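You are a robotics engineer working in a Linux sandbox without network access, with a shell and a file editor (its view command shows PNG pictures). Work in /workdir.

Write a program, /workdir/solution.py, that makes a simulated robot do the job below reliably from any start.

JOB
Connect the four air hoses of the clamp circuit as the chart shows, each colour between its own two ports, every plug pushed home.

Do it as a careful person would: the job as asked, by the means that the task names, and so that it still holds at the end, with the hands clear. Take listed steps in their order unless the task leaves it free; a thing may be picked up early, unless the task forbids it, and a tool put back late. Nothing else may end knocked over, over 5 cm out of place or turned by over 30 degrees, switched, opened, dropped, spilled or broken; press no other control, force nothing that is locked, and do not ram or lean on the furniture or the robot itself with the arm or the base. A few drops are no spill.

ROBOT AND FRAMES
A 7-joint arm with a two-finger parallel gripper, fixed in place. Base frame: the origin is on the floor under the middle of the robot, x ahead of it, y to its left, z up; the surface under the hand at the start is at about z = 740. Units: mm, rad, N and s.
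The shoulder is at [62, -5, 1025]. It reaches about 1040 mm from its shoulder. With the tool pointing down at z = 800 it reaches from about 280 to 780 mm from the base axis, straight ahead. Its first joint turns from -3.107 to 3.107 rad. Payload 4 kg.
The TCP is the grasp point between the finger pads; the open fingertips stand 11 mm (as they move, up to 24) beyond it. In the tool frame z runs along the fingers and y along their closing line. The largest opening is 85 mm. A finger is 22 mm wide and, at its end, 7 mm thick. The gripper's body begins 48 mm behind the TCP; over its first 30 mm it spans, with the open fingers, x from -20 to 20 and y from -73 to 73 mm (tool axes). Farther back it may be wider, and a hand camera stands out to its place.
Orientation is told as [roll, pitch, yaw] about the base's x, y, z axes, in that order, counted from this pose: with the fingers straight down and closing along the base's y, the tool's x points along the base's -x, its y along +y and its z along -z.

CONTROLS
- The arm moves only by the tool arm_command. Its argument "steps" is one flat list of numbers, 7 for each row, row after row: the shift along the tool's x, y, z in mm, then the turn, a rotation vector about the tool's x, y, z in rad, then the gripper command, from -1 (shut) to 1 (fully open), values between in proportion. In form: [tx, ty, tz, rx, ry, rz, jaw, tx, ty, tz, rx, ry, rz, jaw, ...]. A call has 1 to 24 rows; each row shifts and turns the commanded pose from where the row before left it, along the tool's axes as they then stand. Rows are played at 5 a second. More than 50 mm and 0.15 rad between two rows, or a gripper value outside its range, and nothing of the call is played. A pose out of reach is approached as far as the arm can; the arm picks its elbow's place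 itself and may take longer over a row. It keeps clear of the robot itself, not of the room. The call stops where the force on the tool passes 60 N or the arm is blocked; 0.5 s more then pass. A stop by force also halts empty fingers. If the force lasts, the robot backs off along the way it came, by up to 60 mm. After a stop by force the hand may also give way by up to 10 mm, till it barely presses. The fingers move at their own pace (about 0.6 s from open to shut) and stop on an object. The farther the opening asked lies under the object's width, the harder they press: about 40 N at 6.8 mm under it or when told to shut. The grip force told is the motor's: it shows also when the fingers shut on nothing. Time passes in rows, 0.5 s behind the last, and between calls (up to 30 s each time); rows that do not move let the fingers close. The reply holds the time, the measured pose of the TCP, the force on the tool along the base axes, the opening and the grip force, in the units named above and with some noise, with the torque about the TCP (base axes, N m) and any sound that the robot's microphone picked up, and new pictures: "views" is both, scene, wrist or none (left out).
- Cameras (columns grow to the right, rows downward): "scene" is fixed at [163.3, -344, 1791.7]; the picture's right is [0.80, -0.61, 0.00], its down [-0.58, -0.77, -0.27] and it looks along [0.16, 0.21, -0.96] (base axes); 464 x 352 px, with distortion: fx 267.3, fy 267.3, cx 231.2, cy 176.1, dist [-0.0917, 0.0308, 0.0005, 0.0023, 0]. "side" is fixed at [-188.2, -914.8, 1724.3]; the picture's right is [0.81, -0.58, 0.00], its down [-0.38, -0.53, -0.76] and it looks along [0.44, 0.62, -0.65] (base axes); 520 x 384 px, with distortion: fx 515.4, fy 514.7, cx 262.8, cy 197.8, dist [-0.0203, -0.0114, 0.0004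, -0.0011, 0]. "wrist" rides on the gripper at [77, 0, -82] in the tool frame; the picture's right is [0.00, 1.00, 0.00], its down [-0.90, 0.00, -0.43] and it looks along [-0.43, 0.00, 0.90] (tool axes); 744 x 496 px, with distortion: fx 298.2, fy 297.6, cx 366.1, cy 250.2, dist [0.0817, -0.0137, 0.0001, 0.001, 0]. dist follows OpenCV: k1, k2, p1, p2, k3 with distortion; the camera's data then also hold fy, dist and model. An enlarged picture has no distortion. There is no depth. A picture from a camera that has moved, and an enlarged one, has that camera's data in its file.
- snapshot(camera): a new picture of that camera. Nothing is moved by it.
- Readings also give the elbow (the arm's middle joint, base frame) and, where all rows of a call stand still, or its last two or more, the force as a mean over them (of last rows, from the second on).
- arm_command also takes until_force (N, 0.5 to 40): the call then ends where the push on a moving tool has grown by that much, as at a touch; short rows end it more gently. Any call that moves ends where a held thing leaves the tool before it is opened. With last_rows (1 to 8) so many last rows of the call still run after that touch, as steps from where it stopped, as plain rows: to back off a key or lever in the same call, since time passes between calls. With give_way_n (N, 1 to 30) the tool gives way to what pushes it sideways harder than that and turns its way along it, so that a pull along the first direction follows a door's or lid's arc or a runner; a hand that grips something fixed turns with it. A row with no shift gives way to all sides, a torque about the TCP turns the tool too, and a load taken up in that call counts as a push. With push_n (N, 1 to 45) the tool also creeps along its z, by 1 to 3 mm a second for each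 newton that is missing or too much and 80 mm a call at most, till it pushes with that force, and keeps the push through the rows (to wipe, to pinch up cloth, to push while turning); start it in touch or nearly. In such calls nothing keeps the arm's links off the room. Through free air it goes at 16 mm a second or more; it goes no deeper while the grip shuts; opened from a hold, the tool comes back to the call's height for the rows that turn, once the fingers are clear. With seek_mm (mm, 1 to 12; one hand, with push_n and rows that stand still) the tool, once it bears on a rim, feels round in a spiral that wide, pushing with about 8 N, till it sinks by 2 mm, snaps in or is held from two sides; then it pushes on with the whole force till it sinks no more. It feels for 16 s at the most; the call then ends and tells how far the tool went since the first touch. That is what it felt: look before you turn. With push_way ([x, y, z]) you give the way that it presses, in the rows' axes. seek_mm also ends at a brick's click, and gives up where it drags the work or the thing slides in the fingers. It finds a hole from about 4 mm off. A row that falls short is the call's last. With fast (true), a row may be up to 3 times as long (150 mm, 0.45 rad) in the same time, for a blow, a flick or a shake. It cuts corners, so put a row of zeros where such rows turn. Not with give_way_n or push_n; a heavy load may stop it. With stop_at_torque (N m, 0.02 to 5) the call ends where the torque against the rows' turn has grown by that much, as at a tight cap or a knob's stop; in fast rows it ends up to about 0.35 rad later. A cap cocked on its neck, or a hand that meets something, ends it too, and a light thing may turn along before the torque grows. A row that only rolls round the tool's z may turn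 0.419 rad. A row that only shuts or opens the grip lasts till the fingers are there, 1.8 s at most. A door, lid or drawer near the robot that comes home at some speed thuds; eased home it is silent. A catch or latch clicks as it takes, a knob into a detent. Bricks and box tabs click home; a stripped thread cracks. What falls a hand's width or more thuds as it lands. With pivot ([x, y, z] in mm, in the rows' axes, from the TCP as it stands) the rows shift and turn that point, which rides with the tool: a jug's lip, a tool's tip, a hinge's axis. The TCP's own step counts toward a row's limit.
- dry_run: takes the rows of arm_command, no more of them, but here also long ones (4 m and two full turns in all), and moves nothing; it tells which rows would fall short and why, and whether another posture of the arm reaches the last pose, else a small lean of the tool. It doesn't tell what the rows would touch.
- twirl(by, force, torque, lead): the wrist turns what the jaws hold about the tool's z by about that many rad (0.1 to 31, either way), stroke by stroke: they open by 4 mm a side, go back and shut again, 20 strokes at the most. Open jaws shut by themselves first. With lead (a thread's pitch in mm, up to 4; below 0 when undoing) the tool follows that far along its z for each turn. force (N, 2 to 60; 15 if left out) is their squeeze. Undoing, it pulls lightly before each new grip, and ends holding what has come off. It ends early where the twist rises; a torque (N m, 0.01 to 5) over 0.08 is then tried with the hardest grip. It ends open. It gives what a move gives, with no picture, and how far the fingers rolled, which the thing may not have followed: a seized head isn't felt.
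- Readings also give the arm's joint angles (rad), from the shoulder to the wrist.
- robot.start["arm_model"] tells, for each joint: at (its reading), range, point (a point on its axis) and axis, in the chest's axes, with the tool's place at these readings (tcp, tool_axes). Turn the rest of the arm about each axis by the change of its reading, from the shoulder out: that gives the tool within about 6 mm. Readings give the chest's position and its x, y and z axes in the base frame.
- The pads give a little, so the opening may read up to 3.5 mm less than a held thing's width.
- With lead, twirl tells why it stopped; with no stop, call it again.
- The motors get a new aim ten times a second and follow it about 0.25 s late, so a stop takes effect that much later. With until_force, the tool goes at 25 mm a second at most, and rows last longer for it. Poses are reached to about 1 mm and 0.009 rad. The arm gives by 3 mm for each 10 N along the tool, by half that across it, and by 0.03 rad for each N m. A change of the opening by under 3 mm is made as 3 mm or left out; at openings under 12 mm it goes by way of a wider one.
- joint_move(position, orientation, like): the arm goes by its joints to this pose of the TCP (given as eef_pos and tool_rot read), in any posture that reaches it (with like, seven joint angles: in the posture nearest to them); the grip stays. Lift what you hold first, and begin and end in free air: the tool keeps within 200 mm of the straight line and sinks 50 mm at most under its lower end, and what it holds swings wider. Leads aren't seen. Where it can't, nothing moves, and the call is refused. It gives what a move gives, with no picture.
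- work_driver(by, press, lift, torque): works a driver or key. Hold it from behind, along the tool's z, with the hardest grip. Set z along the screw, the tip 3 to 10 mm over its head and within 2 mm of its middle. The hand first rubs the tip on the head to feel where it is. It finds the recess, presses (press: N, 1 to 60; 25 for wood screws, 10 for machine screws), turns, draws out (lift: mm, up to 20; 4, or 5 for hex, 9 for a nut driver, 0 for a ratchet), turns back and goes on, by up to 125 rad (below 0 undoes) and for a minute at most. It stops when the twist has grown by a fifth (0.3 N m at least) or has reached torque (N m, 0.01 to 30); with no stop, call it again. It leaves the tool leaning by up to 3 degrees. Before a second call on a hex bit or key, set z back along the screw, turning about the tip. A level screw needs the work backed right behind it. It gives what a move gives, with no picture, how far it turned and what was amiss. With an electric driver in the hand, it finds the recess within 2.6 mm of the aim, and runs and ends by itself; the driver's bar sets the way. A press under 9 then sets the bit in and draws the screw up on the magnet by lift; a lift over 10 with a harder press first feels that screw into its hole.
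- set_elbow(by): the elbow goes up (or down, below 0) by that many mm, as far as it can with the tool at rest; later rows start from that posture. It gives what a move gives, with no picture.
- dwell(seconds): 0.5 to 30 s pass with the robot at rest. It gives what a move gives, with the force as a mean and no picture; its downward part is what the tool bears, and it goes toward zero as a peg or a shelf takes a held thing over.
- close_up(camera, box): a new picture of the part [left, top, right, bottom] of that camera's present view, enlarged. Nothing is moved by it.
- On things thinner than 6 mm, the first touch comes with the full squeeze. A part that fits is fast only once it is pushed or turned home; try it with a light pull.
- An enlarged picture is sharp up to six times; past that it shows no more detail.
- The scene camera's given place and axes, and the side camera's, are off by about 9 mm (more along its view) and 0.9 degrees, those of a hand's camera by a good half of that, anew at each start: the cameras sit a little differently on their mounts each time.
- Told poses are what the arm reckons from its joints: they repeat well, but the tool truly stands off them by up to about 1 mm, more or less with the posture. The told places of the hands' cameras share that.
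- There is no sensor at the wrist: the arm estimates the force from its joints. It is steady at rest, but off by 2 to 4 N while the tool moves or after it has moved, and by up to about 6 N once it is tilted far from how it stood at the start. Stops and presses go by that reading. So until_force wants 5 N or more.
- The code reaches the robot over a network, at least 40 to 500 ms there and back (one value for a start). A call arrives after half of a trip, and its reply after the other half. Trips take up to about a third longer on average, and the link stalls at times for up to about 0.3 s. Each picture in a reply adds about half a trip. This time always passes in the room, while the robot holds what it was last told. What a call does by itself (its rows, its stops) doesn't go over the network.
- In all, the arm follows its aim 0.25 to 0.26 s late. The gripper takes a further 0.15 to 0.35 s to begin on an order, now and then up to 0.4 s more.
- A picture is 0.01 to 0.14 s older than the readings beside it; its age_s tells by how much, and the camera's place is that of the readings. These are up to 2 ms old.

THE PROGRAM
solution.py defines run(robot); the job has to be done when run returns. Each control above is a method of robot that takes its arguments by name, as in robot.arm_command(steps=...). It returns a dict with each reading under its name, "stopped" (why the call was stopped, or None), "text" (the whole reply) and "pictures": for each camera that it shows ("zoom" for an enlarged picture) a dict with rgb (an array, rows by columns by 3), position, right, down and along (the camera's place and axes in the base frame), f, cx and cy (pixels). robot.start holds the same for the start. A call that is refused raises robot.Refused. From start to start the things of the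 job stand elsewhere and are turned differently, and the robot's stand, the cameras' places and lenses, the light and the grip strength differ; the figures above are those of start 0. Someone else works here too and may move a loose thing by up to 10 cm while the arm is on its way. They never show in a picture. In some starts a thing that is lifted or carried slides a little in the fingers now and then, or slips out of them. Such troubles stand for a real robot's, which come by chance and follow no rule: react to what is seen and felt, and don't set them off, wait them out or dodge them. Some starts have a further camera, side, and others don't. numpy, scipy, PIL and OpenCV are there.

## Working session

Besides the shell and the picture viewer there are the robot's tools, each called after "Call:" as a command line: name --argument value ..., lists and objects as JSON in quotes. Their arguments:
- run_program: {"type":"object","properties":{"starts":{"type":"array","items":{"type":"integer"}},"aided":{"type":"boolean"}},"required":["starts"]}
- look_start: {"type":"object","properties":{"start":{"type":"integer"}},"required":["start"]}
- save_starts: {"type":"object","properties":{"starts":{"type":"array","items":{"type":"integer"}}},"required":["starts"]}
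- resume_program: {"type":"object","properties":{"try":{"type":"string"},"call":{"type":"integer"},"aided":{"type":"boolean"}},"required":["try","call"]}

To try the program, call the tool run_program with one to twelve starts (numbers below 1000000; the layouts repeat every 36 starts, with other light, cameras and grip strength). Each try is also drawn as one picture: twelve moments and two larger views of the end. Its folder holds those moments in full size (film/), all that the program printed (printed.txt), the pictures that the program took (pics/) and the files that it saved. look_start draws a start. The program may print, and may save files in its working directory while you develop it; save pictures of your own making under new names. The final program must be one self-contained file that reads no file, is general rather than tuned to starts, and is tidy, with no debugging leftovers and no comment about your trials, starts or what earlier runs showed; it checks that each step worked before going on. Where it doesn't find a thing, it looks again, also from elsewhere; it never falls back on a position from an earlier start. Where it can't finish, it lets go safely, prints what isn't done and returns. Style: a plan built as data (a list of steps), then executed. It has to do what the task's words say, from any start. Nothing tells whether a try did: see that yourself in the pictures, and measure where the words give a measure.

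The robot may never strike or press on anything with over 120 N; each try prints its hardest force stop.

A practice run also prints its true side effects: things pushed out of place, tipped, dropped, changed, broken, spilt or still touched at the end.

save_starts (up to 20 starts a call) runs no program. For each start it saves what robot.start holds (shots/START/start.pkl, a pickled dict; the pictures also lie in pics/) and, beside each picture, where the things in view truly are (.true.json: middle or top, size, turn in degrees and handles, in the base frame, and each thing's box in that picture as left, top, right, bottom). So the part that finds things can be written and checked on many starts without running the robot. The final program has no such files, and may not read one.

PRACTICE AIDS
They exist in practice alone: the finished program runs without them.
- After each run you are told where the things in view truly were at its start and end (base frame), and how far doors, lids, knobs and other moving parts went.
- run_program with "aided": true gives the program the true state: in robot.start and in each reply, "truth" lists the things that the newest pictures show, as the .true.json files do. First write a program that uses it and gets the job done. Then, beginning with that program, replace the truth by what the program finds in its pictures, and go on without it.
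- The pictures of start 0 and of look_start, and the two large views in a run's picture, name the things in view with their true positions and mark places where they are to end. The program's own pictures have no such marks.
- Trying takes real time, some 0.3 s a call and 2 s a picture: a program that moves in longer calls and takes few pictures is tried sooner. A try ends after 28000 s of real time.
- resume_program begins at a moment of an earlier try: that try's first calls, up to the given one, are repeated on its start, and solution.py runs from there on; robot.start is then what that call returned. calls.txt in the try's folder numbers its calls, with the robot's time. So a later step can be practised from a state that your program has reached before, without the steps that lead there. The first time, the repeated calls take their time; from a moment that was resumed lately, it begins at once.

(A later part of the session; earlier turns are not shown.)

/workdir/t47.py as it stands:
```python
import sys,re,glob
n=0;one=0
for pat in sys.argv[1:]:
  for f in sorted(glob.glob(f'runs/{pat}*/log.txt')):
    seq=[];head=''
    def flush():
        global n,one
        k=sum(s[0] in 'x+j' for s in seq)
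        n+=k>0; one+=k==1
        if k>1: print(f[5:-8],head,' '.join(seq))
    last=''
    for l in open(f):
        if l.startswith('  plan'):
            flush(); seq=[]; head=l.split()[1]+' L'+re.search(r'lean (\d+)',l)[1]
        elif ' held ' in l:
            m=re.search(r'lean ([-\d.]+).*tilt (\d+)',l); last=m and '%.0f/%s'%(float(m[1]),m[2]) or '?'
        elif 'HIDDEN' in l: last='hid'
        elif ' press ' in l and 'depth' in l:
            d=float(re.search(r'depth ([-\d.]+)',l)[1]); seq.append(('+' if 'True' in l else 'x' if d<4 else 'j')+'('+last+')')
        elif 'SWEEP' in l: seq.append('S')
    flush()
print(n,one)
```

```bash
cd /workdir && cat build.sh && ./build.sh dev && wc -l src/*.py solution.py && cat src/g_job.py
```

```text
#!/bin/bash
# build.sh [dev]
cd /workdir
cat src/a_base.py src/b_board.py src/c_plugs.py src/d_room.py src/e_arm.py src/f_plan.py src/g_job.py > core.py
cp core.py solution.py
if [ -n "$1" ]; then cat src/$1.py >> solution.py; fi
python3 -c "import solution"
   276 src/a_base.py
   130 src/b_board.py
   336 src/c_plugs.py
   136 src/d_room.py
   117 src/dev.py
   133 src/e_arm.py
   404 src/f_plan.py
   483 src/g_job.py
     7 src/p2.py
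    13 src/peek.py
    25 src/s1.py
    14 src/w1.py
    22 src/x1.py
    38 src/x_survey.py
  2015 solution.py
  4149 total
# ------------------------------------------------------------------ the job
CLEAR = 250.0                             # over the bench: higher than a connected hose can be lifted
ON_SLEEVE, ON_HOSE = (12.5, 17.0), (1.0, 7.0)                          # what the opening reads
TRIES = 10                                # moves for each plug
# Where a stem is aimed, push after push: mm from the bore towards the hand and to its left.
AIMS = [(0, 0), (0, 0), (0, 0), (2.5, 0), (-2.5, 0), (0, 0), (5, 0), (-5, 0), (0, 2), (0, -2)]


class Job:
    """The steps of the job and what is known about the bench."""

    def __init__(self, robot):
        self.arm = Arm(robot)
        self.joints = self.arm.joints
        self.column = self.joints.points[1]
        self.room = None
        self.colours = None               # a hose's two ports -> its colour
        self.taken = self.held = None     # the gripped plug in the tool frame, when taken and when last seen
        self.trail = []                   # tool poses since the last pick
        self.hints = {}                   # colour -> where its loose plugs were last
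        self.sweeps = {port: [] for port in PORTS}            # the sides from which it was swept

    # ---- getting about
    def travel(self, q, exactly=True):
        """Over the things on the bench to this posture."""
        arm, room = self.arm, self.room
        count = 2 + int(np.abs(q - arm.q).max() / 0.12)
        line = self.joints.forward(np.linspace(arm.q, q, count))[0]
        line[0] = arm.tool
        for height in (200, 170, 140) if room else ():
            over = line.copy()
            over[:, 2, 3] = over[:, 2, 3].clip(room.bench + height)
            way = cut_up([line[0], *over, line[-1]], 45, 0.14)
            trail, margin = self.joints.follow(arm.q[None], way[None])
            if (margin[0] > min(0.02, self.joints.margin(arm.q) - 0.02) and np.abs(trail[0, -1] - q).max() < 1.3
                    and np.min(room.clearance(way[2::2], arm.opening), initial=99) > 15
                    and room.arm_clearance(self.joints.forward(trail[0])[1]).min() > 8):
                arm.move(*way, stride=46)
                break
        if gap(arm.tool, line[-1])[0] > 10 or np.abs(arm.q - q).max() > (0.15 if exactly else 0.7):
            if not arm.swing(q):
                raise Trouble("the arm did not get where it was sent")

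    def go_to_see(self, target, lean, distance, roll=None):
        """Brings the camera to look at the target, leaning from straight down. Tells whether it can."""
        rolls = (bearing(target - self.column) if roll is None else roll) + np.array([0, 0.4, -0.4, 0.9, -0.9])
        for share in (1.0, 0.7, 0.4):
            direction = unit(share * np.r_[lean, 0] - UP)
            goals = np.array([self.arm.sight_pose(target, direction, distance, r) for r in rolls])
            if self.room and self.room.seated:
                goals[:, :3, 3] += np.outer((self.room.bench + 190 - goals[:, 2, 3]).clip(0), direction / direction[2])
            options = []
            for swivel in SWIVELS:
                q, margin = self.joints.solve(goals, swivel)
                cost = np.abs(rolls - rolls[0]) + abs(swivel) + 3 * (0.3 - margin).clip(0)
                options += [(cost[i], i, q[i]) for i in np.nonzero(margin > 0.08)[0]]
            for _, i, q in sorted(options, key=lambda option: option[0]):
                if not self.room or np.min(self.room.clearance(goals[i:i + 1], self.arm.opening)) > 25:
                    self.travel(q, exactly=False)
                    return True
        return False

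    def rise(self, touch=TOUCH):
        """Straight up over the hoses. Tells whether nothing held the hand back."""
        arm = self.arm
        arm.move(raised(arm.tool, max(0, self.room.bench + CLEAR - arm.tool[2, 3])), stride=15, touch=touch)
        return not arm.held_back

    def withdraw(self):
        """Opens the fingers a little and takes the hand up; sideways first if a hose lies over it."""
        arm, room = self.arm, self.room
        arm.grip(GRIP_OPENING)
        if arm.tool[2, 3] > room.bench + CLEAR - 10:
            return
        low = backed(arm.tool, 25)
        arm.move(low, stride=15, touch=TOUCH)
        if not arm.held_back and self.rise():
            return
        slack = raised(low, max(-20, arm.tool[2, 3] - low[2, 3] - 30))
        for angle in bearing(-low[:3, 2]) + np.array([0.5, 0, -0.5, 1]) * np.pi:
            way = np.array([shifted(slack, far * heading(angle)) for far in range(0, 131, 10)])
            free = np.minimum(*room.clearance(way, GRIP_OPENING)) > 4
            arm.move(slack, stride=15, touch=SNAG)
            arm.move(way[free[1:].cumprod().sum()], stride=15, touch=TOUCH)
            aside = arm.tool
            if not arm.held_back and self.rise():
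                return
            arm.move(aside, stride=15, touch=SNAG)
        arm.move(slack, stride=15, touch=SNAG)
        self.rise(touch=40)

    # ---- the board
    def survey(self):
        """Finds the board and calibrates the hand camera on its ports."""
        ahead = 0.5 * bearing(self.arm.tool[:3, 3]) - 0.2
        for turned, radius in itertools.product((0, -0.6, 0.6, -1.2, 1.2), (460, 600)):
            if self.go_to_see(radius * heading(ahead + turned) + BENCH_Z * UP, (0, 0), 400):
                views = [self.arm.look()]
                board, count = match_board(ring_places(views[0], BENCH_Z + PORT_HEIGHT))
                if count >= 5 and self.measure_board(board, views):
                    return
                self.room = None
        raise Trouble("the board was not found")

    def measure_board(self, board, views):
        self.room = Room(board, {}, self.column)
        for place, lean, distance, roll in SURVEY_VIEWS:
            if self.go_to_see(carried(board, place), board[:2, :2] @ lean, distance, bearing(board[:3, 0]) + roll):
                views.append(self.arm.look())
        result = calibrate(views, board, self.joints)
        if result is None:
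            return False
        self.arm.fix, self.arm.offsets, board, ports = result
        self.room = room = Room(board, ports, self.column)
        for colour in HUES:
            self.take_hint(colour, views[::-1])
            flat = np.concatenate([view.at_height(Tint(view, colour, board).ridge(), room.bench + HOSE_RADIUS)
                                   for view in views[-2:]])
            room.hoses[colour] = thinned(flat[room.is_open(flat, 10) & (room.distance(flat, False) > 15)])
        return True

    def read_chart(self):
        """Learns from the chart's legend which colour goes between which ports."""
        board = self.room.board
        middle = carried(board, np.mean(list(LEGEND.values()), axis=0))
        for lean, distance in itertools.product(((0.4, 0), (0.4, 0.4), (0.4, -0.4)), (330, 420)):
            if self.go_to_see(middle, board[:2, :2] @ lean, distance, bearing(board[:3, 0])):
                self.colours = read_legend(self.arm.look(), board)
                if self.colours:
                    return
        raise Trouble("the chart could not be read")

    # ---- finding plugs
    def take_hint(self, colour, views):
        """Notes where the first of the views that shows loose plugs of this colour has them."""
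        room = self.room
        for view in views:
            pixels = Tint(view, colour, room.board).blobs(room.bench + 10)
            for port in room.seated:
                seated = room.home(port).middle
                pixels = pixels[np.linalg.norm(pixels - view.pixels(seated), axis=1) * view.depth(seated) / view.f[0] > 13]
            places = view.at_height(pixels, room.bench + 10)
            if len(places := places[room.is_open(places)]):
                self.hints[colour] = places[np.linalg.norm(places - places[0], axis=1) < 150].mean(axis=0)
                return True
        return False

    def observe(self, target, slant=0.33):
        """Looks at the target from three sides and learns how the hoses lie there. Gives each colour's tints."""
        room, out, views = self.room, (target - self.column)[:2], []
        for angle in (2.1, 0, -2.1):
            lean = unit(out) * np.clip((np.linalg.norm(out) - 520) / 800, -0.3, 0.3)
            if self.go_to_see(target, lean + slant * heading(bearing(out) + angle)[:2], 300):
                views.append(self.arm.look_closely(target, 150))
        tints = {colour: [Tint(view, colour, room.board) for view in views] for colour in HUES}
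        for colour, cloud in room.hoses.items() if len(views) > 1 else ():
            in_sight = np.all([view.shows(view.pixels(cloud)) for view in views], axis=0)
            cloud = np.r_[cloud[~in_sight], hose_points(tints[colour], room.board)]
            room.hoses[colour] = cloud[room.is_open(cloud)]
        return tints

    def loose_plugs(self, tints):
        room = self.room
        return [room.settled(plug) for plug in find_plugs(tints, room.board)
                if not any(room.stands_in(plug, port) for port in room.seated)]

    def locate(self, colour, anchor):
        """The loose plugs of this colour, none if only its hose is seen, and the pictures' tints."""
        room = self.room
        for search in [None, None, *SEARCH_VIEWS]:
            if search and self.go_to_see(carried(room.board, search), (0, 0), 420):
                self.take_hint(colour, [self.arm.look()])
            if colour not in self.hints:
                continue
            tints = self.observe(self.hints.pop(colour))
            if plugs := self.loose_plugs(tints[colour])[:2 if anchor is None else 1]:
                self.hints[colour] = np.mean([plug.middle for plug in plugs], axis=0)
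                room.loose = [plug for other in HUES if other != colour for plug in self.loose_plugs(tints[other])]
                for plug in plugs:
                    cloud = room.hoses[colour]
                    room.hoses[colour] = cloud[rod_distance(cloud, plug.at(-15), plug.at(20)) > 13]
                return plugs, tints[colour]
            if not search:
                self.take_hint(colour, [tint.view for tint in tints[colour]])
        if anchor is not None:
            self.observe(anchor)
        if len(cloud := room.hoses[colour]) < 20:
            raise Trouble("it was not found")
        self.observe(cloud.mean(axis=0))
        return [], []

    def inspect(self, planner):
        """Tells whether both plugs of a hose are home. One that stands too high is pushed again."""
        room, colour = self.room, planner.colour
        tints = self.observe(np.mean([room.home(port).middle for port in planner.ports], axis=0), slant=0.95)[colour]
        if not tints:
            raise Trouble("its ports cannot be looked at")
        for port in planner.ports:
            height = height_over(room.home(port), tints)
            if height is None:
                self.hints[colour] = room.home(port).middle
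                del room.seated[port]
                raise Trouble(f"its plug is not in {port}")
            if height > 2.5:
                self.finish(planner, port, height)
                return False
        return True

    # ---- handling a plug
    def pick(self, colour, grasp, tints=()):
        """Takes the hose or the plug; a plug that was found in these tints gets a last look from just over it."""
        arm, room = self.arm, self.room
        arm.opening = GRIP_OPENING
        self.travel(grasp.q_high)
        if not arm.move(backed(grasp.tool, HOVER), stride=25):
            raise Trouble("the way down to it is blocked")
        goal = backed(grasp.tool, -1.5 if grasp.stub else 0)
        if tints and not grasp.stub:
            close = Tint(arm.look_closely(grasp.plug.middle, 35), colour, room.board)
            plug, _ = fit_sleeve(grasp.plug, [*tints, close, close], (3, 1.5, 1))
            if agreement(plug, close) < 0.6:                  # nudged since the first look
                plug, _ = fit_sleeve(grasp.plug, [close], (6, 3, 1.5, 1), level=True)
            if agreement(plug, close) < 0.4 or plug.off(grasp.plug)[0] > 7:
                raise Trouble("the plug is not seen where it was")
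            goal = pose_holding(grasp.held, room.settled(plug), grasp.side)
        arm.move(backed(goal, 14))
        arm.move(goal, stride=5, touch=TOUCH)
        if gap(arm.tool, goal)[0] > 4:
            raise Trouble("the fingers met something on the way down")
        arm.tare()
        arm.grip(0)
        short = (goal[:3, 3] - arm.tool[:3, 3]) @ goal[:3, :3]
        self.held = self.taken = Plug(grasp.held.middle + short * [1, 0, 1], grasp.held.axis)
        self.check_grip(ON_HOSE if grasp.stub else ON_SLEEVE)
        self.trail = [arm.tool]
        room.hoses[colour] = np.zeros((0, 3))

    def check_grip(self, widths=ON_SLEEVE):
        if not widths[0] < self.arm.reading["grip_width"] < widths[1]:
            raise Trouble("it is not between the fingers as it should be")

    def carry(self, colour, grasp, way):
        """Along the way, as long as the grip holds and the hose runs free."""
        for leg in np.split(way, range(LEG - 2, len(way), LEG)):
            arrived = self.arm.move(*leg, stride=28, touch=SNAG)
            self.hints[colour] = np.r_[carried(self.arm.tool, grasp.held.middle)[:2], self.room.bench + 10]
            self.check_grip(ON_HOSE if grasp.stub else ON_SLEEVE)
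            if not arrived:
                raise Trouble("it caught on something")
            self.trail += list(leg)

    def look_at_held(self, colour):
        """Measures the plug between the fingers. Gives the picture, or None if the plug is hidden."""
        self.check_grip()
        view = self.arm.look_closely(carried(self.arm.tool, self.taken.at(9)), 42)
        held = measure_held(self.taken, self.arm.tool_in(view), Tint(view, colour, self.room.board))
        self.held = held or self.held
        if self.held.off(self.taken)[1] > 0.5:
            raise Trouble("the plug has turned in the fingers")
        return held and view

    def bore_in(self, view, port):
        """The port's place, moved onto the line on which the picture shows its bore."""
        place = self.room.ports[port]
        pixel = view and bore_pixel(view, brass(view), place, 3)
        if pixel is None:
            return place
        ray = view.rays([pixel])[0]
        return view.eye + ray * ((place - view.eye) @ ray)

    def relax(self):
        """Takes the load off the plug. Tells whether it snapped meanwhile."""
        arm, snapped = self.arm, False
        for _ in range(4):
            if np.linalg.norm(arm.load * [0.5, 0.5, 1]) > 4:
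                arm.nudge(arm.load * [0.2, 0.2, 0.45])
                snapped |= arm.heard("snap")
        self.check_grip()
        return snapped

    def press(self, bore):
        """Pushes straight down, taking out side forces. Tells whether it snapped and how deep the stem got."""
        arm, push = self.arm, 0
        for _ in range(30):
            arm.nudge(np.r_[0.25 * arm.load[:2], -4 if push < 20 else -2.5])
            push, snapped = arm.load[2], arm.heard("snap")
            depth = bore[2] - carried(arm.tool, self.held.at(STEM_END))[2]
            missed = (push > 12 and depth < 1) or (push > 28 and depth < 4)
            if snapped or missed or arm.strained or depth > STEM_LENGTH + 2.5 or arm.reading["stopped"]:
                break
        snapped |= self.relax()
        if not snapped and depth > STEM_LENGTH and push < 4:
            raise Trouble("the stem is not where it should be")
        return snapped, depth

    def pull_out(self):
        """Draws the held plug out of its port, taking out side forces."""
        arm, start = self.arm, self.arm.tool[2, 3]
        for _ in range(24):
            arm.nudge(np.r_[0.25 * arm.load[:2], 4])
            if arm.tool[2, 3] > start + STEM_LENGTH + 4 or arm.strained:
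                break
        self.relax()
        if arm.tool[2, 3] < start + STEM_LENGTH:
            raise Trouble("its plug sticks half way")

    def stem_pose(self, place, side):
        """The tool pose with the held plug's stem ending here, and the plug as upright as there is room for."""
        for share in (1.0, 0.6, 0.3, 0.0):
            axis = share * self.held.axis + (1 - share) * self.taken.axis
            tool = pose_holding(Plug(self.held.at(STEM_END), axis), Plug(place, -UP), side)
            if self.room.clearance(raised(tool, -20)[None], HOLD_OPENING)[1][0] > 4:
                break
        return tool

    def hoses_over(self, place, radius):
        """The hose points that a plug would meet as it comes down to this place."""
        cloud = self.room.cloud()
        return cloud[rod_distance(cloud, place + 8 * UP, place + 50 * UP) < radius]

    def sweep(self, port, side):
        """Brings the stem down beside the port and across its top, to push hoses off it. Each time from a new side."""
        arm, top, options = self.arm, self.room.ports[port], []
        on_top, runs = self.stem_pose(top, side), stretches(self.hoses_over(top, 22))
        for angle, far, past in itertools.product(AZIMUTHS[::2], (32, 18), (30, 12)):
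            way = [shifted(on_top, out * heading(angle) + height * UP)
                   for out, height in ((0, 50), (far, 50), (far, 25), (far, 1.5), (0, 1.5), (-past, 1.5))]
            fingers, rest = self.room.clearance(np.array(way), HOLD_OPENING)
            if fingers.min() > 1 and rest.min() > 4:
                cost = len(self.hoses_over(top + far * heading(angle), 18)) - (far + past) / 4
                cost += 6 * sum(abs(direction @ heading(angle)) for _, direction in runs)
                cost += 25 * sum(max(0, np.cos(angle - old)) for old in self.sweeps[port])
                options.append((cost, angle, way))
        if options:
            _, angle, way = min(options, key=lambda option: option[0])
            self.sweeps[port].append(angle)
            arm.move(*way, stride=8, touch=TOUCH)
            arm.move(raised(arm.tool, 4), raised(on_top, 7), stride=8, touch=TOUCH)

    def insert(self, colour, port, side):
        """From over the port: aims the stem at the bore and pushes it in. Tells whether the plug snapped home."""
        arm, bore, towards = self.arm, self.room.ports[port], unit(side * [1, 1, 0])
        self.look_at_held(colour)
        for count, (further, aside) in enumerate(AIMS):
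            if count % 3 == 2 or (len(self.hoses_over(bore, 12)) > 1 and not self.sweeps[port]):
                self.sweep(port, side)
            arm.move(self.stem_pose(bore + 7 * UP, side), stride=12, touch=10)
            bore = self.bore_in(self.look_at_held(colour), port)
            aim = bore + further * towards + aside * np.cross(UP, towards) + 3 * UP
            arm.settle(self.stem_pose(aim, side))
            arm.tare()
            snapped, depth = self.press(bore)
            if snapped:
                return True
            if depth > 4 and self.look_at_held(colour) is not None:
                sleeve = self.held.moved(arm.tool).at(SLEEVE_HALF) - bore
                if np.linalg.norm(sleeve[:2]) < 3.5 and sleeve[2] < STEM_LENGTH - 3:
                    return False
            arm.move(raised(arm.tool, max(0, depth) + 4), stride=12)
        raise Trouble("the stem did not find the bore")

    def let_go(self, colour, port):
        """Opens the fingers round a plug in this port. Tells how far it stands above its home, if that is seen."""
        self.arm.grip(GRIP_OPENING)
        home = self.room.home(port)
        view = self.arm.look_closely(home.at(5), 42)
        height = height_over(home, [Tint(view, colour, self.room.board)])
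        return height and height - foot_offset(view, self.room.ports[port])

    def take_again(self, grasp, port, side, height):
        """Takes a fresh, upright grip on the plug that stands so far above its home."""
        arm = self.arm
        arm.settle(raised(pose_holding(grasp.held, self.room.home(port), side), np.clip(height, 0, 7)))
        arm.tare()
        arm.grip(0)
        self.taken = self.held = grasp.held
        self.check_grip()

    def seat(self, colour, grasp, port, inside=False):
        """Gets the held plug home from over the port or from inside it, and lets go.

        It is home once it has snapped and stays down. If two pushes fail, a hose may lie under it: it is drawn out."""
        arm, side, snapped = self.arm, -self.arm.tool[:3, 2], False
        for again in [True] * inside + [False, True] * 4:
            snapped = (self.press(self.room.ports[port])[0] or snapped) if again else self.insert(colour, port, side)
            height = self.let_go(colour, port) or 3 * (not snapped)
            if snapped and height < 1.3:
                break
            self.take_again(grasp, port, side, height)
            if again:
                self.pull_out()
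                self.sweep(port, side)
        else:
            raise Trouble(f"its plug does not go home in {port}")
        self.room.seated[port], self.trail = colour, []
        arm.move(shifted(arm.tool, 45 * side), stride=12, touch=SNAG)

    def finish(self, planner, port, height):
        """Takes a plug that stands in this port, so far above its home, and seats it."""
        self.room.seated.pop(port, None)
        self.hints[planner.colour] = self.room.home(port).middle
        grasp = planner.finishing(port, height)
        self.pick(planner.colour, grasp)
        self.seat(planner.colour, grasp, port, inside=True)

    def lay_down(self, goal):
        """Sets down what is held and opens as far as there is room, so that the hose cannot wedge it in the fingers."""
        arm = self.arm
        arm.move(goal, stride=6, touch=TOUCH)
        self.trail = []
        roomy = [opening for opening in (55, 45, 35) if np.min(self.room.clearance(raised(arm.tool, 3)[None], opening)) > 2]
        arm.grip(max(roomy, default=GRIP_OPENING))
        arm.move(backed(arm.tool, 30), stride=15, touch=TOUCH)

    def put_back(self, colour):
        """Takes what the fingers still hold back to where it lay."""
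        if self.trail and self.arm.reading["grip_width"] > ON_HOSE[0]:
            start = self.trail[0]
            if self.arm.move(*self.trail[:0:-1], backed(start, 25), touch=SNAG):
                self.hints[colour] = start[:3, 3]
                self.lay_down(raised(start, 1))
        self.trail = []

    def advance(self, planner):
        """Brings a plug of the planner's hose home, or to a better place for that."""
        colour = planner.colour
        plugs, tints = self.locate(colour, planner.anchor)
        for plug, port in itertools.product(plugs, planner.free_ports):
            if self.room.stands_in(plug, port) and abs(plug.axis[2]) > 0.9:
                return self.finish(planner, port, plug.middle[2] - self.room.home(port).middle[2])
        move = planner.next_move(plugs)
        self.pick(colour, move.grasp, tints)
        if move.port is None:
            self.carry(colour, move.grasp, move.way[2:-4])
            self.lay_down(move.way[-1])
        else:
            self.carry(colour, move.grasp, move.way[2:-LEG])
            planner.seatings.append((move.port, bearing(-move.way[-1, :3, 2])))
            self.seat(colour, move.grasp, move.port)
            planner.forget()
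        if move.spot:
            self.hints[colour] = move.spot.middle

    def connect(self, *ports):
        """Sees to it that the hose for these two ports has a plug home in each."""
        colour = self.colours[ports]
        planner = Planner(self.room, self.joints, colour, ports)
        for _ in range(2 * TRIES):
            try:
                if planner.free_ports:
                    self.advance(planner)
                elif self.inspect(planner):
                    return
            except Trouble as trouble:
                print(f"{colour} hose: {trouble}")
                self.put_back(colour)
            self.withdraw()
            if planner.rounds >= TRIES:
                break
        raise Trouble(f"the {colour} hose is not connected")


# Looks at the board: place and lean in the board frame, the camera's distance and roll.
SURVEY_VIEWS = [((40, -40, 58), (0, 0), 230, 0), ((40, -40, 58), (0, 0.5), 230, 1.5), ((40, -40, 58), (0.5, 0), 230, 0),
                ((40, -40, 58), (0, -0.5), 230, -1.5), ((0, 220, 0), (0.1, 0), 360, 0), ((0, -320, 0), (0.1, 0), 360, 0)]
SEARCH_VIEWS = [(0, -50, 0), (0, -350, 0), (0, 250, 0), (150, -50, 0), (100, -500, 0), (100, 380, 0)]

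# The second round looks at every hose again and mends what the later ones disturbed.
PLAN = [(Job.survey,), (Job.read_chart,), *[(Job.connect, *ports) for ports in 2 * [*LEGEND]], (Job.withdraw,)]


def run(robot):
    job, undone = Job(robot), {}
    for step in PLAN:
        action, *arguments = step
        try:
            action(job, *arguments)
            undone.pop(step, None)
        except Trouble as trouble:
            undone[step] = trouble
            if job.colours is None:
                break
    print("Not done: " + "; ".join(map(str, undone.values())) if undone else "All four hoses are connected.")
```

Call:
run_program --starts '[39,40,41,43,44,45,46,49]' --aided true

```text
start 39: the program ran to its end; ended at 1415 s after 607 calls; force stops 0; side effects: none; picture: runs/040_start39/film.png
truly, at the start (base frame, mm): blue air hose middle [542.0, -474.0, 743.0]; blue hose plug middle [537.0, -367.0, 747.0], turned 75.0 degrees; blue hose plug middle [615.0, -396.0, 747.0], turned 67.0 degrees; red air hose middle [333.0, 203.0, 743.0]; red hose plug middle [257.0, 128.0, 747.0], turned 75.0 degrees; red hose plug middle [335.0, 97.0, 747.0], turned 69.0 degrees; yellow air hose middle [230.0, -445.0, 743.0]; yellow hose plug middle [252.0, -340.0, 747.0], turned -7.0 degrees; yellow hose plug middle [321.0, -388.0, 747.0], turned -13.0 degrees; green air hose middle [538.0, 249.0, 743.0]; green hose plug middle [496.0, 151.0, 747.0], turned 80.0 degrees; green hose plug middle [580.0, 151.0, 747.0], turned 110.0 degrees
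truly, at the end (base frame, mm): blue air hose middle [393.0, -40.0, 818.0]; blue hose plug middle [388.0, -100.0, 810.0], turned -41.0 degrees; blue hose plug middle [400.0, 20.0, 810.0], turned 60.0 degrees; red air hose middle [410.0, -140.0, 825.0]; red hose plug middle [388.0, -210.0, 810.0], turned 76.0 degrees; red hose plug middle [452.0, -74.0, 810.0], turned 89.0 degrees; yellow air hose middle [425.0, -280.0, 848.0]; yellow hose plug middle [472.0, -200.0, 810.0], turned -29.0 degrees; yellow hose plug middle [388.0, -265.0, 810.0], turned -119.0 degrees; green air hose middle [508.0, -112.0, 787.0]; green hose plug middle [537.0, -232.0, 747.0], turned -167.0 degrees; green hose plug middle [452.0, -126.0, 810.0], turned -135.0 degrees
green hose: it lies where it cannot be taken
green hose: it lies where it cannot be taken
green hose: it lies where it cannot be taken
green hose: it lies where it cannot be taken
green hose: it lies where it cannot be taken
green hose: it lies where it cannot be taken
green hose: it lies where it cannot be taken
green hose: it lies where it cannot be taken
green hose: it lies where it cannot be taken
green hose: it lies where it cannot be taken
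green hose: it lies where it cannot be taken
green hose: it lies where it cannot be taken
green hose: it lies where it cannot be taken
green hose: it lies where it cannot be taken
green hose: it lies where it cannot be taken
green hose: it lies where it cannot be taken
green hose: it lies where it cannot be taken
green hose: it lies where it cannot be taken
green hose: it lies where it cannot be taken
green hose: it lies where it cannot be taken
Not done: the green hose is not connected

start 40: the program ran to its end; ended at 1437 s after 511 calls; force stops 0; side effects: none; picture: runs/040_start40/film.png
truly, at the start (base frame, mm): blue air hose middle [107.0, -769.0, 743.0]; blue hose plug middle [185.0, -697.0, 747.0], turned 25.0 degrees; blue hose plug middle [213.0, -776.0, 747.0], turned 16.0 degrees; red air hose middle [537.0, -91.0, 743.0]; red hose plug middle [439.0, -133.0, 747.0], turned 54.0 degrees; red hose plug middle [500.0, -191.0, 747.0], turned 47.0 degrees; yellow air hose middle [9.0, -635.0, 743.0]; yellow hose plug middle [75.0, -551.0, 747.0], turned 29.0 degrees; yellow hose plug middle [115.0, -625.0, 747.0], turned 17.0 degrees; green air hose middle [745.0, -261.0, 743.0]; green hose plug middle [647.0, -303.0, 747.0], turned 37.0 degrees; green hose plug middle [708.0, -361.0, 747.0], turned 66.0 degrees
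truly, at the end (base frame, mm): blue air hose middle [452.0, -356.0, 829.0]; blue hose plug middle [474.0, -304.0, 810.0], turned -47.0 degrees; blue hose plug middle [381.0, -380.0, 810.0], turned -120.0 degrees; red air hose middle [383.0, -472.0, 838.0]; red hose plug middle [303.0, -458.0, 810.0], turned 120.0 degrees; red hose plug middle [444.0, -407.0, 810.0], turned 76.0 degrees; yellow air hose middle [301.0, -489.0, 854.0]; yellow hose plug middle [264.0, -497.0, 810.0], turned -120.0 degrees; yellow hose plug middle [369.0, -510.0, 810.0], turned 118.0 degrees; green air hose middle [351.0, -519.0, 832.0]; green hose plug middle [302.0, -578.0, 810.0], turned 180.0 degrees; green hose plug middle [407.0, -444.0, 810.0], turned 15.0 degrees
All four hoses are connected.

start 41: the program ran to its end; ended at 2417 s after 912 calls; force stops 0; side effects: none; picture: runs/040_start41/film.png
truly, at the start (base frame, mm): blue air hose middle [594.0, -403.0, 743.0]; blue hose plug middle [565.0, -300.0, 747.0], turned 87.0 degrees; blue hose plug middle [649.0, -312.0, 747.0], turned 79.0 degrees; red air hose middle [425.0, 431.0, 743.0]; red hose plug middle [385.0, 332.0, 747.0], turned 99.0 degrees; red hose plug middle [469.0, 334.0, 747.0], turned 92.0 degrees; yellow air hose middle [307.0, -359.0, 743.0]; yellow hose plug middle [325.0, -253.0, 747.0], turned 58.0 degrees; yellow hose plug middle [395.0, -299.0, 747.0], turned 46.0 degrees; green air hose middle [630.0, 402.0, 743.0]; green hose plug middle [580.0, 307.0, 747.0], turned 76.0 degrees; green hose plug middle [664.0, 301.0, 747.0], turned 105.0 degrees
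truly, at the end (base frame, mm): blue air hose middle [418.0, 94.0, 818.0]; blue hose plug middle [450.0, 170.0, 810.0], turned -15.0 degrees; blue hose plug middle [438.0, 50.0, 810.0], turned 121.0 degrees; red air hose middle [490.0, 31.0, 850.0]; red hose plug middle [438.0, -60.0, 810.0], turned 120.0 degrees; red hose plug middle [502.0, 76.0, 810.0], turned 91.0 degrees; yellow air hose middle [483.0, -60.0, 818.0]; yellow hose plug middle [522.0, -50.0, 810.0], turned 166.0 degrees; yellow hose plug middle [438.0, -115.0, 810.0], turned -103.0 degrees; green air hose middle [521.0, -48.0, 822.0]; green hose plug middle [522.0, -145.0, 810.0], turned -179.0 degrees; green hose plug middle [502.0, 24.0, 810.0], turned 120.0 degrees
red hose: the plug is not seen where it was
red hose: the plug is not seen where it was
All four hoses are connected.

start 43: the program ran to its end; ended at 1038 s after 414 calls; force stops 0; side effects: none; picture: runs/040_start43/film.png
truly, at the start (base frame, mm): blue air hose middle [512.0, -489.0, 743.0]; blue hose plug middle [505.0, -382.0, 747.0], turned 76.0 degrees; blue hose plug middle [585.0, -410.0, 747.0], turned 67.0 degrees; red air hose middle [231.0, 281.0, 743.0]; red hose plug middle [254.0, 176.0, 747.0], turned -171.0 degrees; red hose plug middle [322.0, 225.0, 747.0], turned -169.0 degrees; yellow air hose middle [390.0, -460.0, 743.0]; yellow hose plug middle [367.0, -355.0, 747.0], turned 80.0 degrees; yellow hose plug middle [450.0, -372.0, 747.0], turned 67.0 degrees; green air hose middle [503.0, 312.0, 743.0]; green hose plug middle [450.0, 220.0, 747.0], turned 73.0 degrees; green hose plug middle [533.0, 210.0, 747.0], turned 103.0 degrees
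truly, at the end (base frame, mm): blue air hose middle [397.0, -12.0, 823.0]; blue hose plug middle [400.0, 70.0, 810.0], turned 75.0 degrees; blue hose plug middle [388.0, -50.0, 810.0], turned 150.0 degrees; red air hose middle [418.0, -115.0, 838.0]; red hose plug middle [388.0, -160.0, 810.0], turned 76.0 degrees; red hose plug middle [452.0, -24.0, 810.0], turned 89.0 degrees; yellow air hose middle [431.0, -213.0, 899.0]; yellow hose plug middle [388.0, -215.0, 810.0], turned -104.0 degrees; yellow hose plug middle [472.0, -150.0, 810.0], turned -31.0 degrees; green air hose middle [460.0, -145.0, 830.0]; green hose plug middle [472.0, -245.0, 810.0], turned -165.0 degrees; green hose plug middle [452.0, -76.0, 810.0], turned 75.0 degrees
All four hoses are connected.

start 44: the program ran to its end; ended at 3388 s after 1200 calls; force stops 0; side effects: none; picture: runs/040_start44/film.png
truly, at the start (base frame, mm): blue air hose middle [243.0, -774.0, 743.0]; blue hose plug middle [238.0, -667.0, 747.0], turned 75.0 degrees; blue hose plug middle [316.0, -696.0, 747.0], turned 66.0 degrees; red air hose middle [617.0, -177.0, 743.0]; red hose plug middle [511.0, -185.0, 747.0], turned 35.0 degrees; red hose plug middle [550.0, -259.0, 747.0], turned 29.0 degrees; yellow air hose middle [50.0, -692.0, 743.0]; yellow hose plug middle [86.0, -591.0, 747.0], turned 49.0 degrees; yellow hose plug middle [148.0, -648.0, 747.0], turned 36.0 degrees; green air hose middle [735.0, -188.0, 743.0]; green hose plug middle [629.0, -200.0, 747.0], turned -141.0 degrees; green hose plug middle [670.0, -273.0, 747.0], turned 45.0 degrees
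truly, at the end (base frame, mm): blue air hose middle [428.0, -315.0, 819.0]; blue hose plug middle [474.0, -304.0, 810.0], turned 60.0 degrees; blue hose plug middle [381.0, -380.0, 810.0], turned -120.0 degrees; red air hose middle [387.0, -441.0, 835.0]; red hose plug middle [303.0, -458.0, 810.0], turned 121.0 degrees; red hose plug middle [444.0, -407.0, 810.0], turned -154.0 degrees; yellow air hose middle [324.0, -537.0, 817.0]; yellow hose plug middle [264.0, -497.0, 810.0], turned -147.0 degrees; yellow hose plug middle [369.0, -510.0, 810.0], turned 146.0 degrees; green air hose middle [379.0, -539.0, 868.0]; green hose plug middle [303.0, -577.0, 810.0], turned 165.0 degrees; green hose plug middle [407.0, -444.0, 810.0], turned 32.0 degrees
green hose: its plug does not go home in PULL
green hose: it is not between the fingers as it should be
green hose: the plug is not seen where it was
green hose: the plug is not seen where it was
green hose: it caught on something
green hose: it caught on something
green hose: it caught on something
green hose: it caught on something
green hose: it caught on something
All four hoses are connected.

start 45: the program ran to its end; ended at 1131 s after 482 calls; force stops 0; side effects: none; picture: runs/040_start45/film.png
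truly, at the start (base frame, mm): blue air hose middle [590.0, -470.0, 743.0]; blue hose plug middle [590.0, -363.0, 747.0], turned 72.0 degrees; blue hose plug middle [667.0, -396.0, 747.0], turned 64.0 degrees; red air hose middle [302.0, 204.0, 743.0]; red hose plug middle [304.0, 97.0, 747.0], turned 123.0 degrees; red hose plug middle [381.0, 132.0, 747.0], turned 116.0 degrees; yellow air hose middle [328.0, -494.0, 743.0]; yellow hose plug middle [346.0, -388.0, 747.0], turned 58.0 degrees; yellow hose plug middle [416.0, -433.0, 747.0], turned 46.0 degrees; green air hose middle [594.0, 210.0, 743.0]; green hose plug middle [512.0, 143.0, 747.0], turned 53.0 degrees; green hose plug middle [586.0, 104.0, 747.0], turned 82.0 degrees
truly, at the end (base frame, mm): blue air hose middle [417.0, -11.0, 848.0]; blue hose plug middle [450.0, 20.0, 810.0], turned 45.0 degrees; blue hose plug middle [437.0, -100.0, 810.0], turned 106.0 degrees; red air hose middle [512.0, -167.0, 853.0]; red hose plug middle [502.0, -74.0, 810.0], turned 90.0 degrees; red hose plug middle [438.0, -210.0, 810.0], turned -120.0 degrees; yellow air hose middle [465.0, -237.0, 833.0]; yellow hose plug middle [438.0, -265.0, 810.0], turned -104.0 degrees; yellow hose plug middle [522.0, -200.0, 810.0], turned -166.0 degrees; green air hose middle [514.0, -197.0, 824.0]; green hose plug middle [522.0, -295.0, 810.0], turned -179.0 degrees; green hose plug middle [502.0, -126.0, 810.0], turned 91.0 degrees
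All four hoses are connected.

start 46: the program ran to its end; ended at 1406 s after 528 calls; force stops 0; side effects: none; picture: runs/040_start46/film.png
truly, at the start (base frame, mm): blue air hose middle [640.0, -342.0, 743.0]; blue hose plug middle [571.0, -260.0, 747.0], turned 112.0 degrees; blue hose plug middle [652.0, -236.0, 747.0], turned 103.0 degrees; red air hose middle [391.0, 397.0, 743.0]; red hose plug middle [307.0, 330.0, 747.0], turned 68.0 degrees; red hose plug middle [381.0, 290.0, 747.0], turned 62.0 degrees; yellow air hose middle [415.0, -366.0, 743.0]; yellow hose plug middle [354.0, -278.0, 747.0], turned 103.0 degrees; yellow hose plug middle [436.0, -261.0, 747.0], turned 90.0 degrees; green air hose middle [516.0, 421.0, 743.0]; green hose plug middle [479.0, 321.0, 747.0], turned 83.0 degrees; green hose plug middle [563.0, 326.0, 747.0], turned 113.0 degrees
truly, at the end (base frame, mm): blue air hose middle [426.0, 144.0, 839.0]; blue hose plug middle [450.0, 170.0, 810.0], turned 1.0 degrees; blue hose plug middle [438.0, 50.0, 810.0], turned 76.0 degrees; red air hose middle [491.0, -13.0, 889.0]; red hose plug middle [502.0, 76.0, 810.0], turned -59.0 degrees; red hose plug middle [438.0, -60.0, 810.0], turned 104.0 degrees; yellow air hose middle [509.0, -118.0, 875.0]; yellow hose plug middle [438.0, -115.0, 811.0], turned -88.0 degrees; yellow hose plug middle [522.0, -50.0, 810.0], turned -15.0 degrees; green air hose middle [519.0, -48.0, 821.0]; green hose plug middle [522.0, -145.0, 810.0], turned -164.0 degrees; green hose plug middle [502.0, 24.0, 810.0], turned 120.0 degrees
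All four hoses are connected.

start 49: the program ran to its end; ended at 2041 s after 761 calls; force stops 0; side effects: none; picture: runs/040_start49/film.png
truly, at the start (base frame, mm): blue air hose middle [588.0, -306.0, 743.0]; blue hose plug middle [590.0, -199.0, 747.0], turned 71.0 degrees; blue hose plug middle [666.0, -234.0, 747.0], turned 62.0 degrees; red air hose middle [346.0, 362.0, 743.0]; red hose plug middle [325.0, 258.0, 747.0], turned 109.0 degrees; red hose plug middle [407.0, 275.0, 747.0], turned 102.0 degrees; yellow air hose middle [330.0, -399.0, 743.0]; yellow hose plug middle [324.0, -293.0, 747.0], turned 71.0 degrees; yellow hose plug middle [403.0, -321.0, 747.0], turned 58.0 degrees; green air hose middle [626.0, 394.0, 743.0]; green hose plug middle [554.0, 315.0, 747.0], turned 61.0 degrees; green hose plug middle [634.0, 288.0, 747.0], turned 91.0 degrees
truly, at the end (base frame, mm): blue air hose middle [349.0, 99.0, 850.0]; blue hose plug middle [400.0, 170.0, 810.0], turned -30.0 degrees; blue hose plug middle [388.0, 50.0, 810.0], turned 120.0 degrees; red air hose middle [442.0, -18.0, 834.0]; red hose plug middle [388.0, -60.0, 810.0], turned 74.0 degrees; red hose plug middle [452.0, 76.0, 810.0], turned 87.0 degrees; yellow air hose middle [433.0, -61.0, 811.0]; yellow hose plug middle [472.0, -50.0, 810.0], turned 167.0 degrees; yellow hose plug middle [388.0, -115.0, 810.0], turned -103.0 degrees; green air hose middle [459.0, -79.0, 845.0]; green hose plug middle [472.0, -145.0, 810.0], turned 59.0 degrees; green hose plug middle [452.0, 24.0, 810.0], turned 149.0 degrees
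red hose: it is not between the fingers as it should be
red hose: it is not between the fingers as it should be
red hose: the plug is not seen where it was
All four hoses are connected.
```

```bash
cd /workdir && cat brief.sh && cat src/dev.py && python3 t47.py 040 | cut -c1-260 | tail -70
```

```text
#!/bin/bash
# brief.sh dir : plans and troubles only
./show.sh $1 ${2:-120} | grep -v -E "height|inspect [a-z]+ True|locate|chart" | sed -E 's/ t-?[0-9]+//g; s/\.[0-9]* /  /g; s/ 7.5\]/]/g; s/ +/ /g; s/the force on the tool changed by as much as was aske/touch/'

# ================= development hooks =================
import pickle, time as _time
np.set_printoptions(precision=1, suppress=True, linewidth=200)
LOG = open('log.txt', 'w') if __import__('os').path.basename(__import__('os').getcwd()) != 'workdir' else None
TXT = open('texts.txt', 'w') if LOG else None
def log(*a):
    if LOG: print(*a, file=LOG, flush=True)
class Spy:
    def __init__(s, r): s.r = r; s.start = r.start; s.Refused = r.Refused; s.n = 0; s.truth = []; s.pic = None; s.peak = 0
    def __getattr__(s, name):
        f = getattr(s.r, name)
        def call(**k):
            s.n += 1
            try: o = f(**k)
            except s.Refused as e:
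                log(s.n, 'REFUSED', name, str(e)[:150]); raise
            if o.get('truth') is not None:
                t = o['truth']; s.truth = t['things'] if isinstance(t, dict) else t
            if name in ('close_up', 'snapshot'): s.pic = o['pictures']
            if LOG: print('#%d' % s.n, name, {a: b for a, b in k.items() if a != 'steps'}, len(k.get('steps', [])) // 7, o['text'].replace('\n', ' | '), file=TXT, flush=True)
            if o.get('contact_force'): s.peak = max(getattr(s, 'peak', 0), o['contact_force'][2])
            extra = [l for l in o['text'].split('\n') if l.startswith('heard')]
            if o.get('stopped') or (extra and extra != ['heard: snap']) or 'push_n' in k or VERBOSE[0]:
                log('   #%d' % s.n, name, {a: b for a, b in k.items() if a in ('until_force', 'push_n', 'seek_mm')}, 'stopped:', (o.get('stopped') or '')[:70], extra, o.get('eef_pos'), 'F', o.get('contact_force'), 'w', o.get('grip_width'))
            return o
        return call
VERBOSE = [0]
def B(job, p): return carried(inverse(job.room.board), p)
def BP(job, p):
    q = p.moved(inverse(job.room.board)); return f"{q.middle} h{np.degrees(np.arctan2(q.axis[1], q.axis[0])):.0f} t{np.degrees(np.arcsin(q.axis[2])):.0f}"
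def true_plugs(job, colour): return [x for x in job.arm.robot.truth if x['name'] == colour + ' hose plug']
def err(job, colour, p):
    t = true_plugs(job, colour)
    if not t: return ''
    x = min(t, key=lambda x: np.linalg.norm(p.middle - x['centre']))
    return f"err {p.at(1.5) - x['centre']} tilt {x['tilt']}"
def hook(cls, name, before=None, after=None):
    f = getattr(cls, name)
    def g(self, *a, **k):
        if before: before(self, *a, **k)
        try: r = f(self, *a, **k)
        except Trouble as e:
            log('   #%d TROUBLE in' % (self.arm.robot.n if hasattr(self, 'arm') else 0), name, e); raise
        if after: after(self, r, *a, **k)
        return r
    setattr(cls, name, g)
def N(job): return '#%d %.0fs' % (job.arm.robot.n, job.arm.reading['time_s'])
hook(Job, 'measure_board', after=lambda j, r, *a: log(N(j), r, 'board', j.room.board[:3, 3], np.degrees(np.arctan2(j.room.board[1, 0], j.room.board[0, 0])).round(1), 'fix', j.arm.fix[:3, 3], {c: B(j, h)[:2].round() for c, h in j.hints.items()}))
def _loc(j, r, c, anchor):
    log(N(j), 'locate', c, [BP(j, p) + ' ' + err(j, c, p) for p in r[0]], 'others', len(j.room.loose))
    pickle.dump(dict(plugs=[p.__dict__ for p in r[0]], colour=c, q=j.arm.q, fix=j.arm.fix, offsets=j.arm.offsets, hints=j.hints, loose=[p.__dict__ for p in j.room.loose], room={k: v for k, v in j.room.__dict__.items() if k != 'loose'}), open('loc%03d.pkl' % j.arm.robot.n, 'wb'))
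hook(Job, 'locate', after=_loc)
def _mv(p, m, plugs):
    g = m.grasp; b = p.room.board[:3, :3].T @ -m.way[-1, :3, 2]
    log('  plan', m.port and '%s az %.0f' % (m.port, np.degrees(bearing(b))) or 'SHIFT', 'from', BP(p, g.plug), 'stub %.0f' % g.stub if g.stub else '', 'lean %.0f cost %.1f' % (np.degrees(np.arctan2(g.held.axis[0], g.held.axis[2])), g.cost), 'spot', m.spot and BP(p, m.spot))
hook(Planner, 'next_move', after=_mv)
hook(Job, 'pick', after=lambda j, r, *a: log(N(j), ' picked w', j.arm.reading['grip_width'], 'F', j.arm.force))
def _held(j, r, c):
    if not r: return log(N(j), ' HIDDEN')
    p = j.held.moved(j.arm.tool_in(r))
    log(N(j), ' held', 'd', j.held.middle - j.taken.middle, 'taken', np.round(j.taken.middle, 2).tolist(), 'lean %.1f' % np.degrees(np.arctan2(j.held.axis[0], j.held.axis[2])), err(j, c, p))
hook(Job, 'look_at_held', after=_held)
def _seat0(j, *a): VERBOSE[0] = SEAT_VERBOSE
def _seat1(j, r, *a): VERBOSE[0] = 0; log(N(j), ' seated')
SEAT_VERBOSE = 0
hook(Job, 'insert', before=_seat0, after=_seat1)
def _p0(j, *a): j.arm.robot.peak = 0
hook(Job, 'press', before=_p0, after=lambda j, r, *a: log(N(j), ' press', r[0], 'depth %.1f peak %.0f' % (r[1], j.arm.robot.peak)))
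def _rec(j, c): VERBOSE[0] = 0
hook(Job, 'put_back', before=_rec)
def _ins(j, r, p):
    log(N(j), 'inspect', p.colour, r, [(B(j, x['centre']).round().tolist()) for x in true_plugs(j, p.colour)])
hook(Job, 'inspect', after=_ins)
hook(Job, 'read_chart', after=lambda j, r: log(N(j), 'chart', list(j.colours.values())))
_ho = height_over
def height_over(home, tints):
    r = _ho(home, tints); log('  height', r, [_ho(home, [t]) for t in tints] and np.array([_ho(home, [t]) for t in tints], float), np.array([np.degrees(np.arccos(unit(t.view.eye - home.middle)[2])) for t in tints]).round()); return r
for _n in ('advance', 'carry', 'travel', 'seat'): hook(Job, _n)
for _n in ('sweep', 'let_go', 'pull_out', 'finish'): hook(Job, _n, after=lambda j, r, *a, _n=_n: log(N(j), ' ' + _n.upper(), r, {k: np.degrees(v) for k, v in j.sweeps.items() if v and _n == 'sweep'}))
hook(Job, 'rise', after=lambda j, r, *a, **k: r or log(N(j), ' RISE HELD', j.arm.tool[:3, 3], j.arm.force))
_fo = foot_offset
def foot_offset(*a):
    r = _fo(*a); log('  height foot %.1f' % r); return r
WATCH = 0
_move = Arm.move
def _watch(self, *way, **k):
    r = _move(self, *way, **k)
    if WATCH and k.get('touch') == SNAG and k.get('stride') == 28:
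        self.robot.snapshot(camera='scene'); j = JOB[0]
        c = min((x for x in self.robot.truth if 'plug' in x['name']), key=lambda x: np.linalg.norm(self.tool[:3, 3] - x['centre']))['name']
        log('    leg', B(j, carried(self.tool, j.held.middle)).round(), 'az %.0f' % np.degrees(bearing(j.room.board[:3, :3].T @ -self.tool[:3, 2])), [(B(j, x['centre']).round().tolist(), x['tilt']) for x in self.robot.truth if x['name'] == c], self.force)
    return r
Arm.move = _watch
JOB = []
hook(Job, 'measure_board', before=lambda j, *a: JOB.append(j))
def resumed(robot, run_dir, loc, start):
    """A Job as it stood at a locate of an earlier try."""
    spy = Spy(robot); first = pickle.load(open(f'/workdir/shots/{start}/start.pkl', 'rb')); now = spy.start
    spy.start = first; job = Job(spy); spy.start = now
    d = pickle.load(open(f'/workdir/{run_dir}/loc{loc:03d}.pkl', 'rb'))
    job.room = Room.__new__(Room); job.room.__dict__.update(d['room']); job.room.loose = []
    job.arm.fix = d['fix']; job.arm.offsets = d.get('offsets', np.zeros(7)); job.hints = d.get('hints', {})
    job.arm.reading = now if now.get('eef_pos') else spy.dwell(seconds=0.5)
    w = job.arm.reading['grip_width']; job.arm.opening = 0 if w < 18 else w
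    JOB.append(job)
    return job
_run = run
def run(robot):
    spy = Spy(robot); t = _time.process_time()
    try: _run(spy)
    except Exception:
        import traceback; log(traceback.format_exc()[-900:]); print('CRASH, see log')
    for cam in ('scene', 'side'):
        try: spy.snapshot(camera=cam)
        except spy.Refused: pass
    log('calls', spy.n, 'cpu', round(_time.process_time() - t))
040_start39 IN L35 x(42/3) +(39/4)
040_start44 PULL L45 S j(hid) j(43/3) S j(hid) j(38/3) S j(hid) j(42/3) S j(hid) j(43/2) S
040_start45 IN L55 S j(48/1) j(45/1) S +(56/2)
040_start49 IN L45 S j(48/3) j(49/3) S +(47/1)
64 60
```

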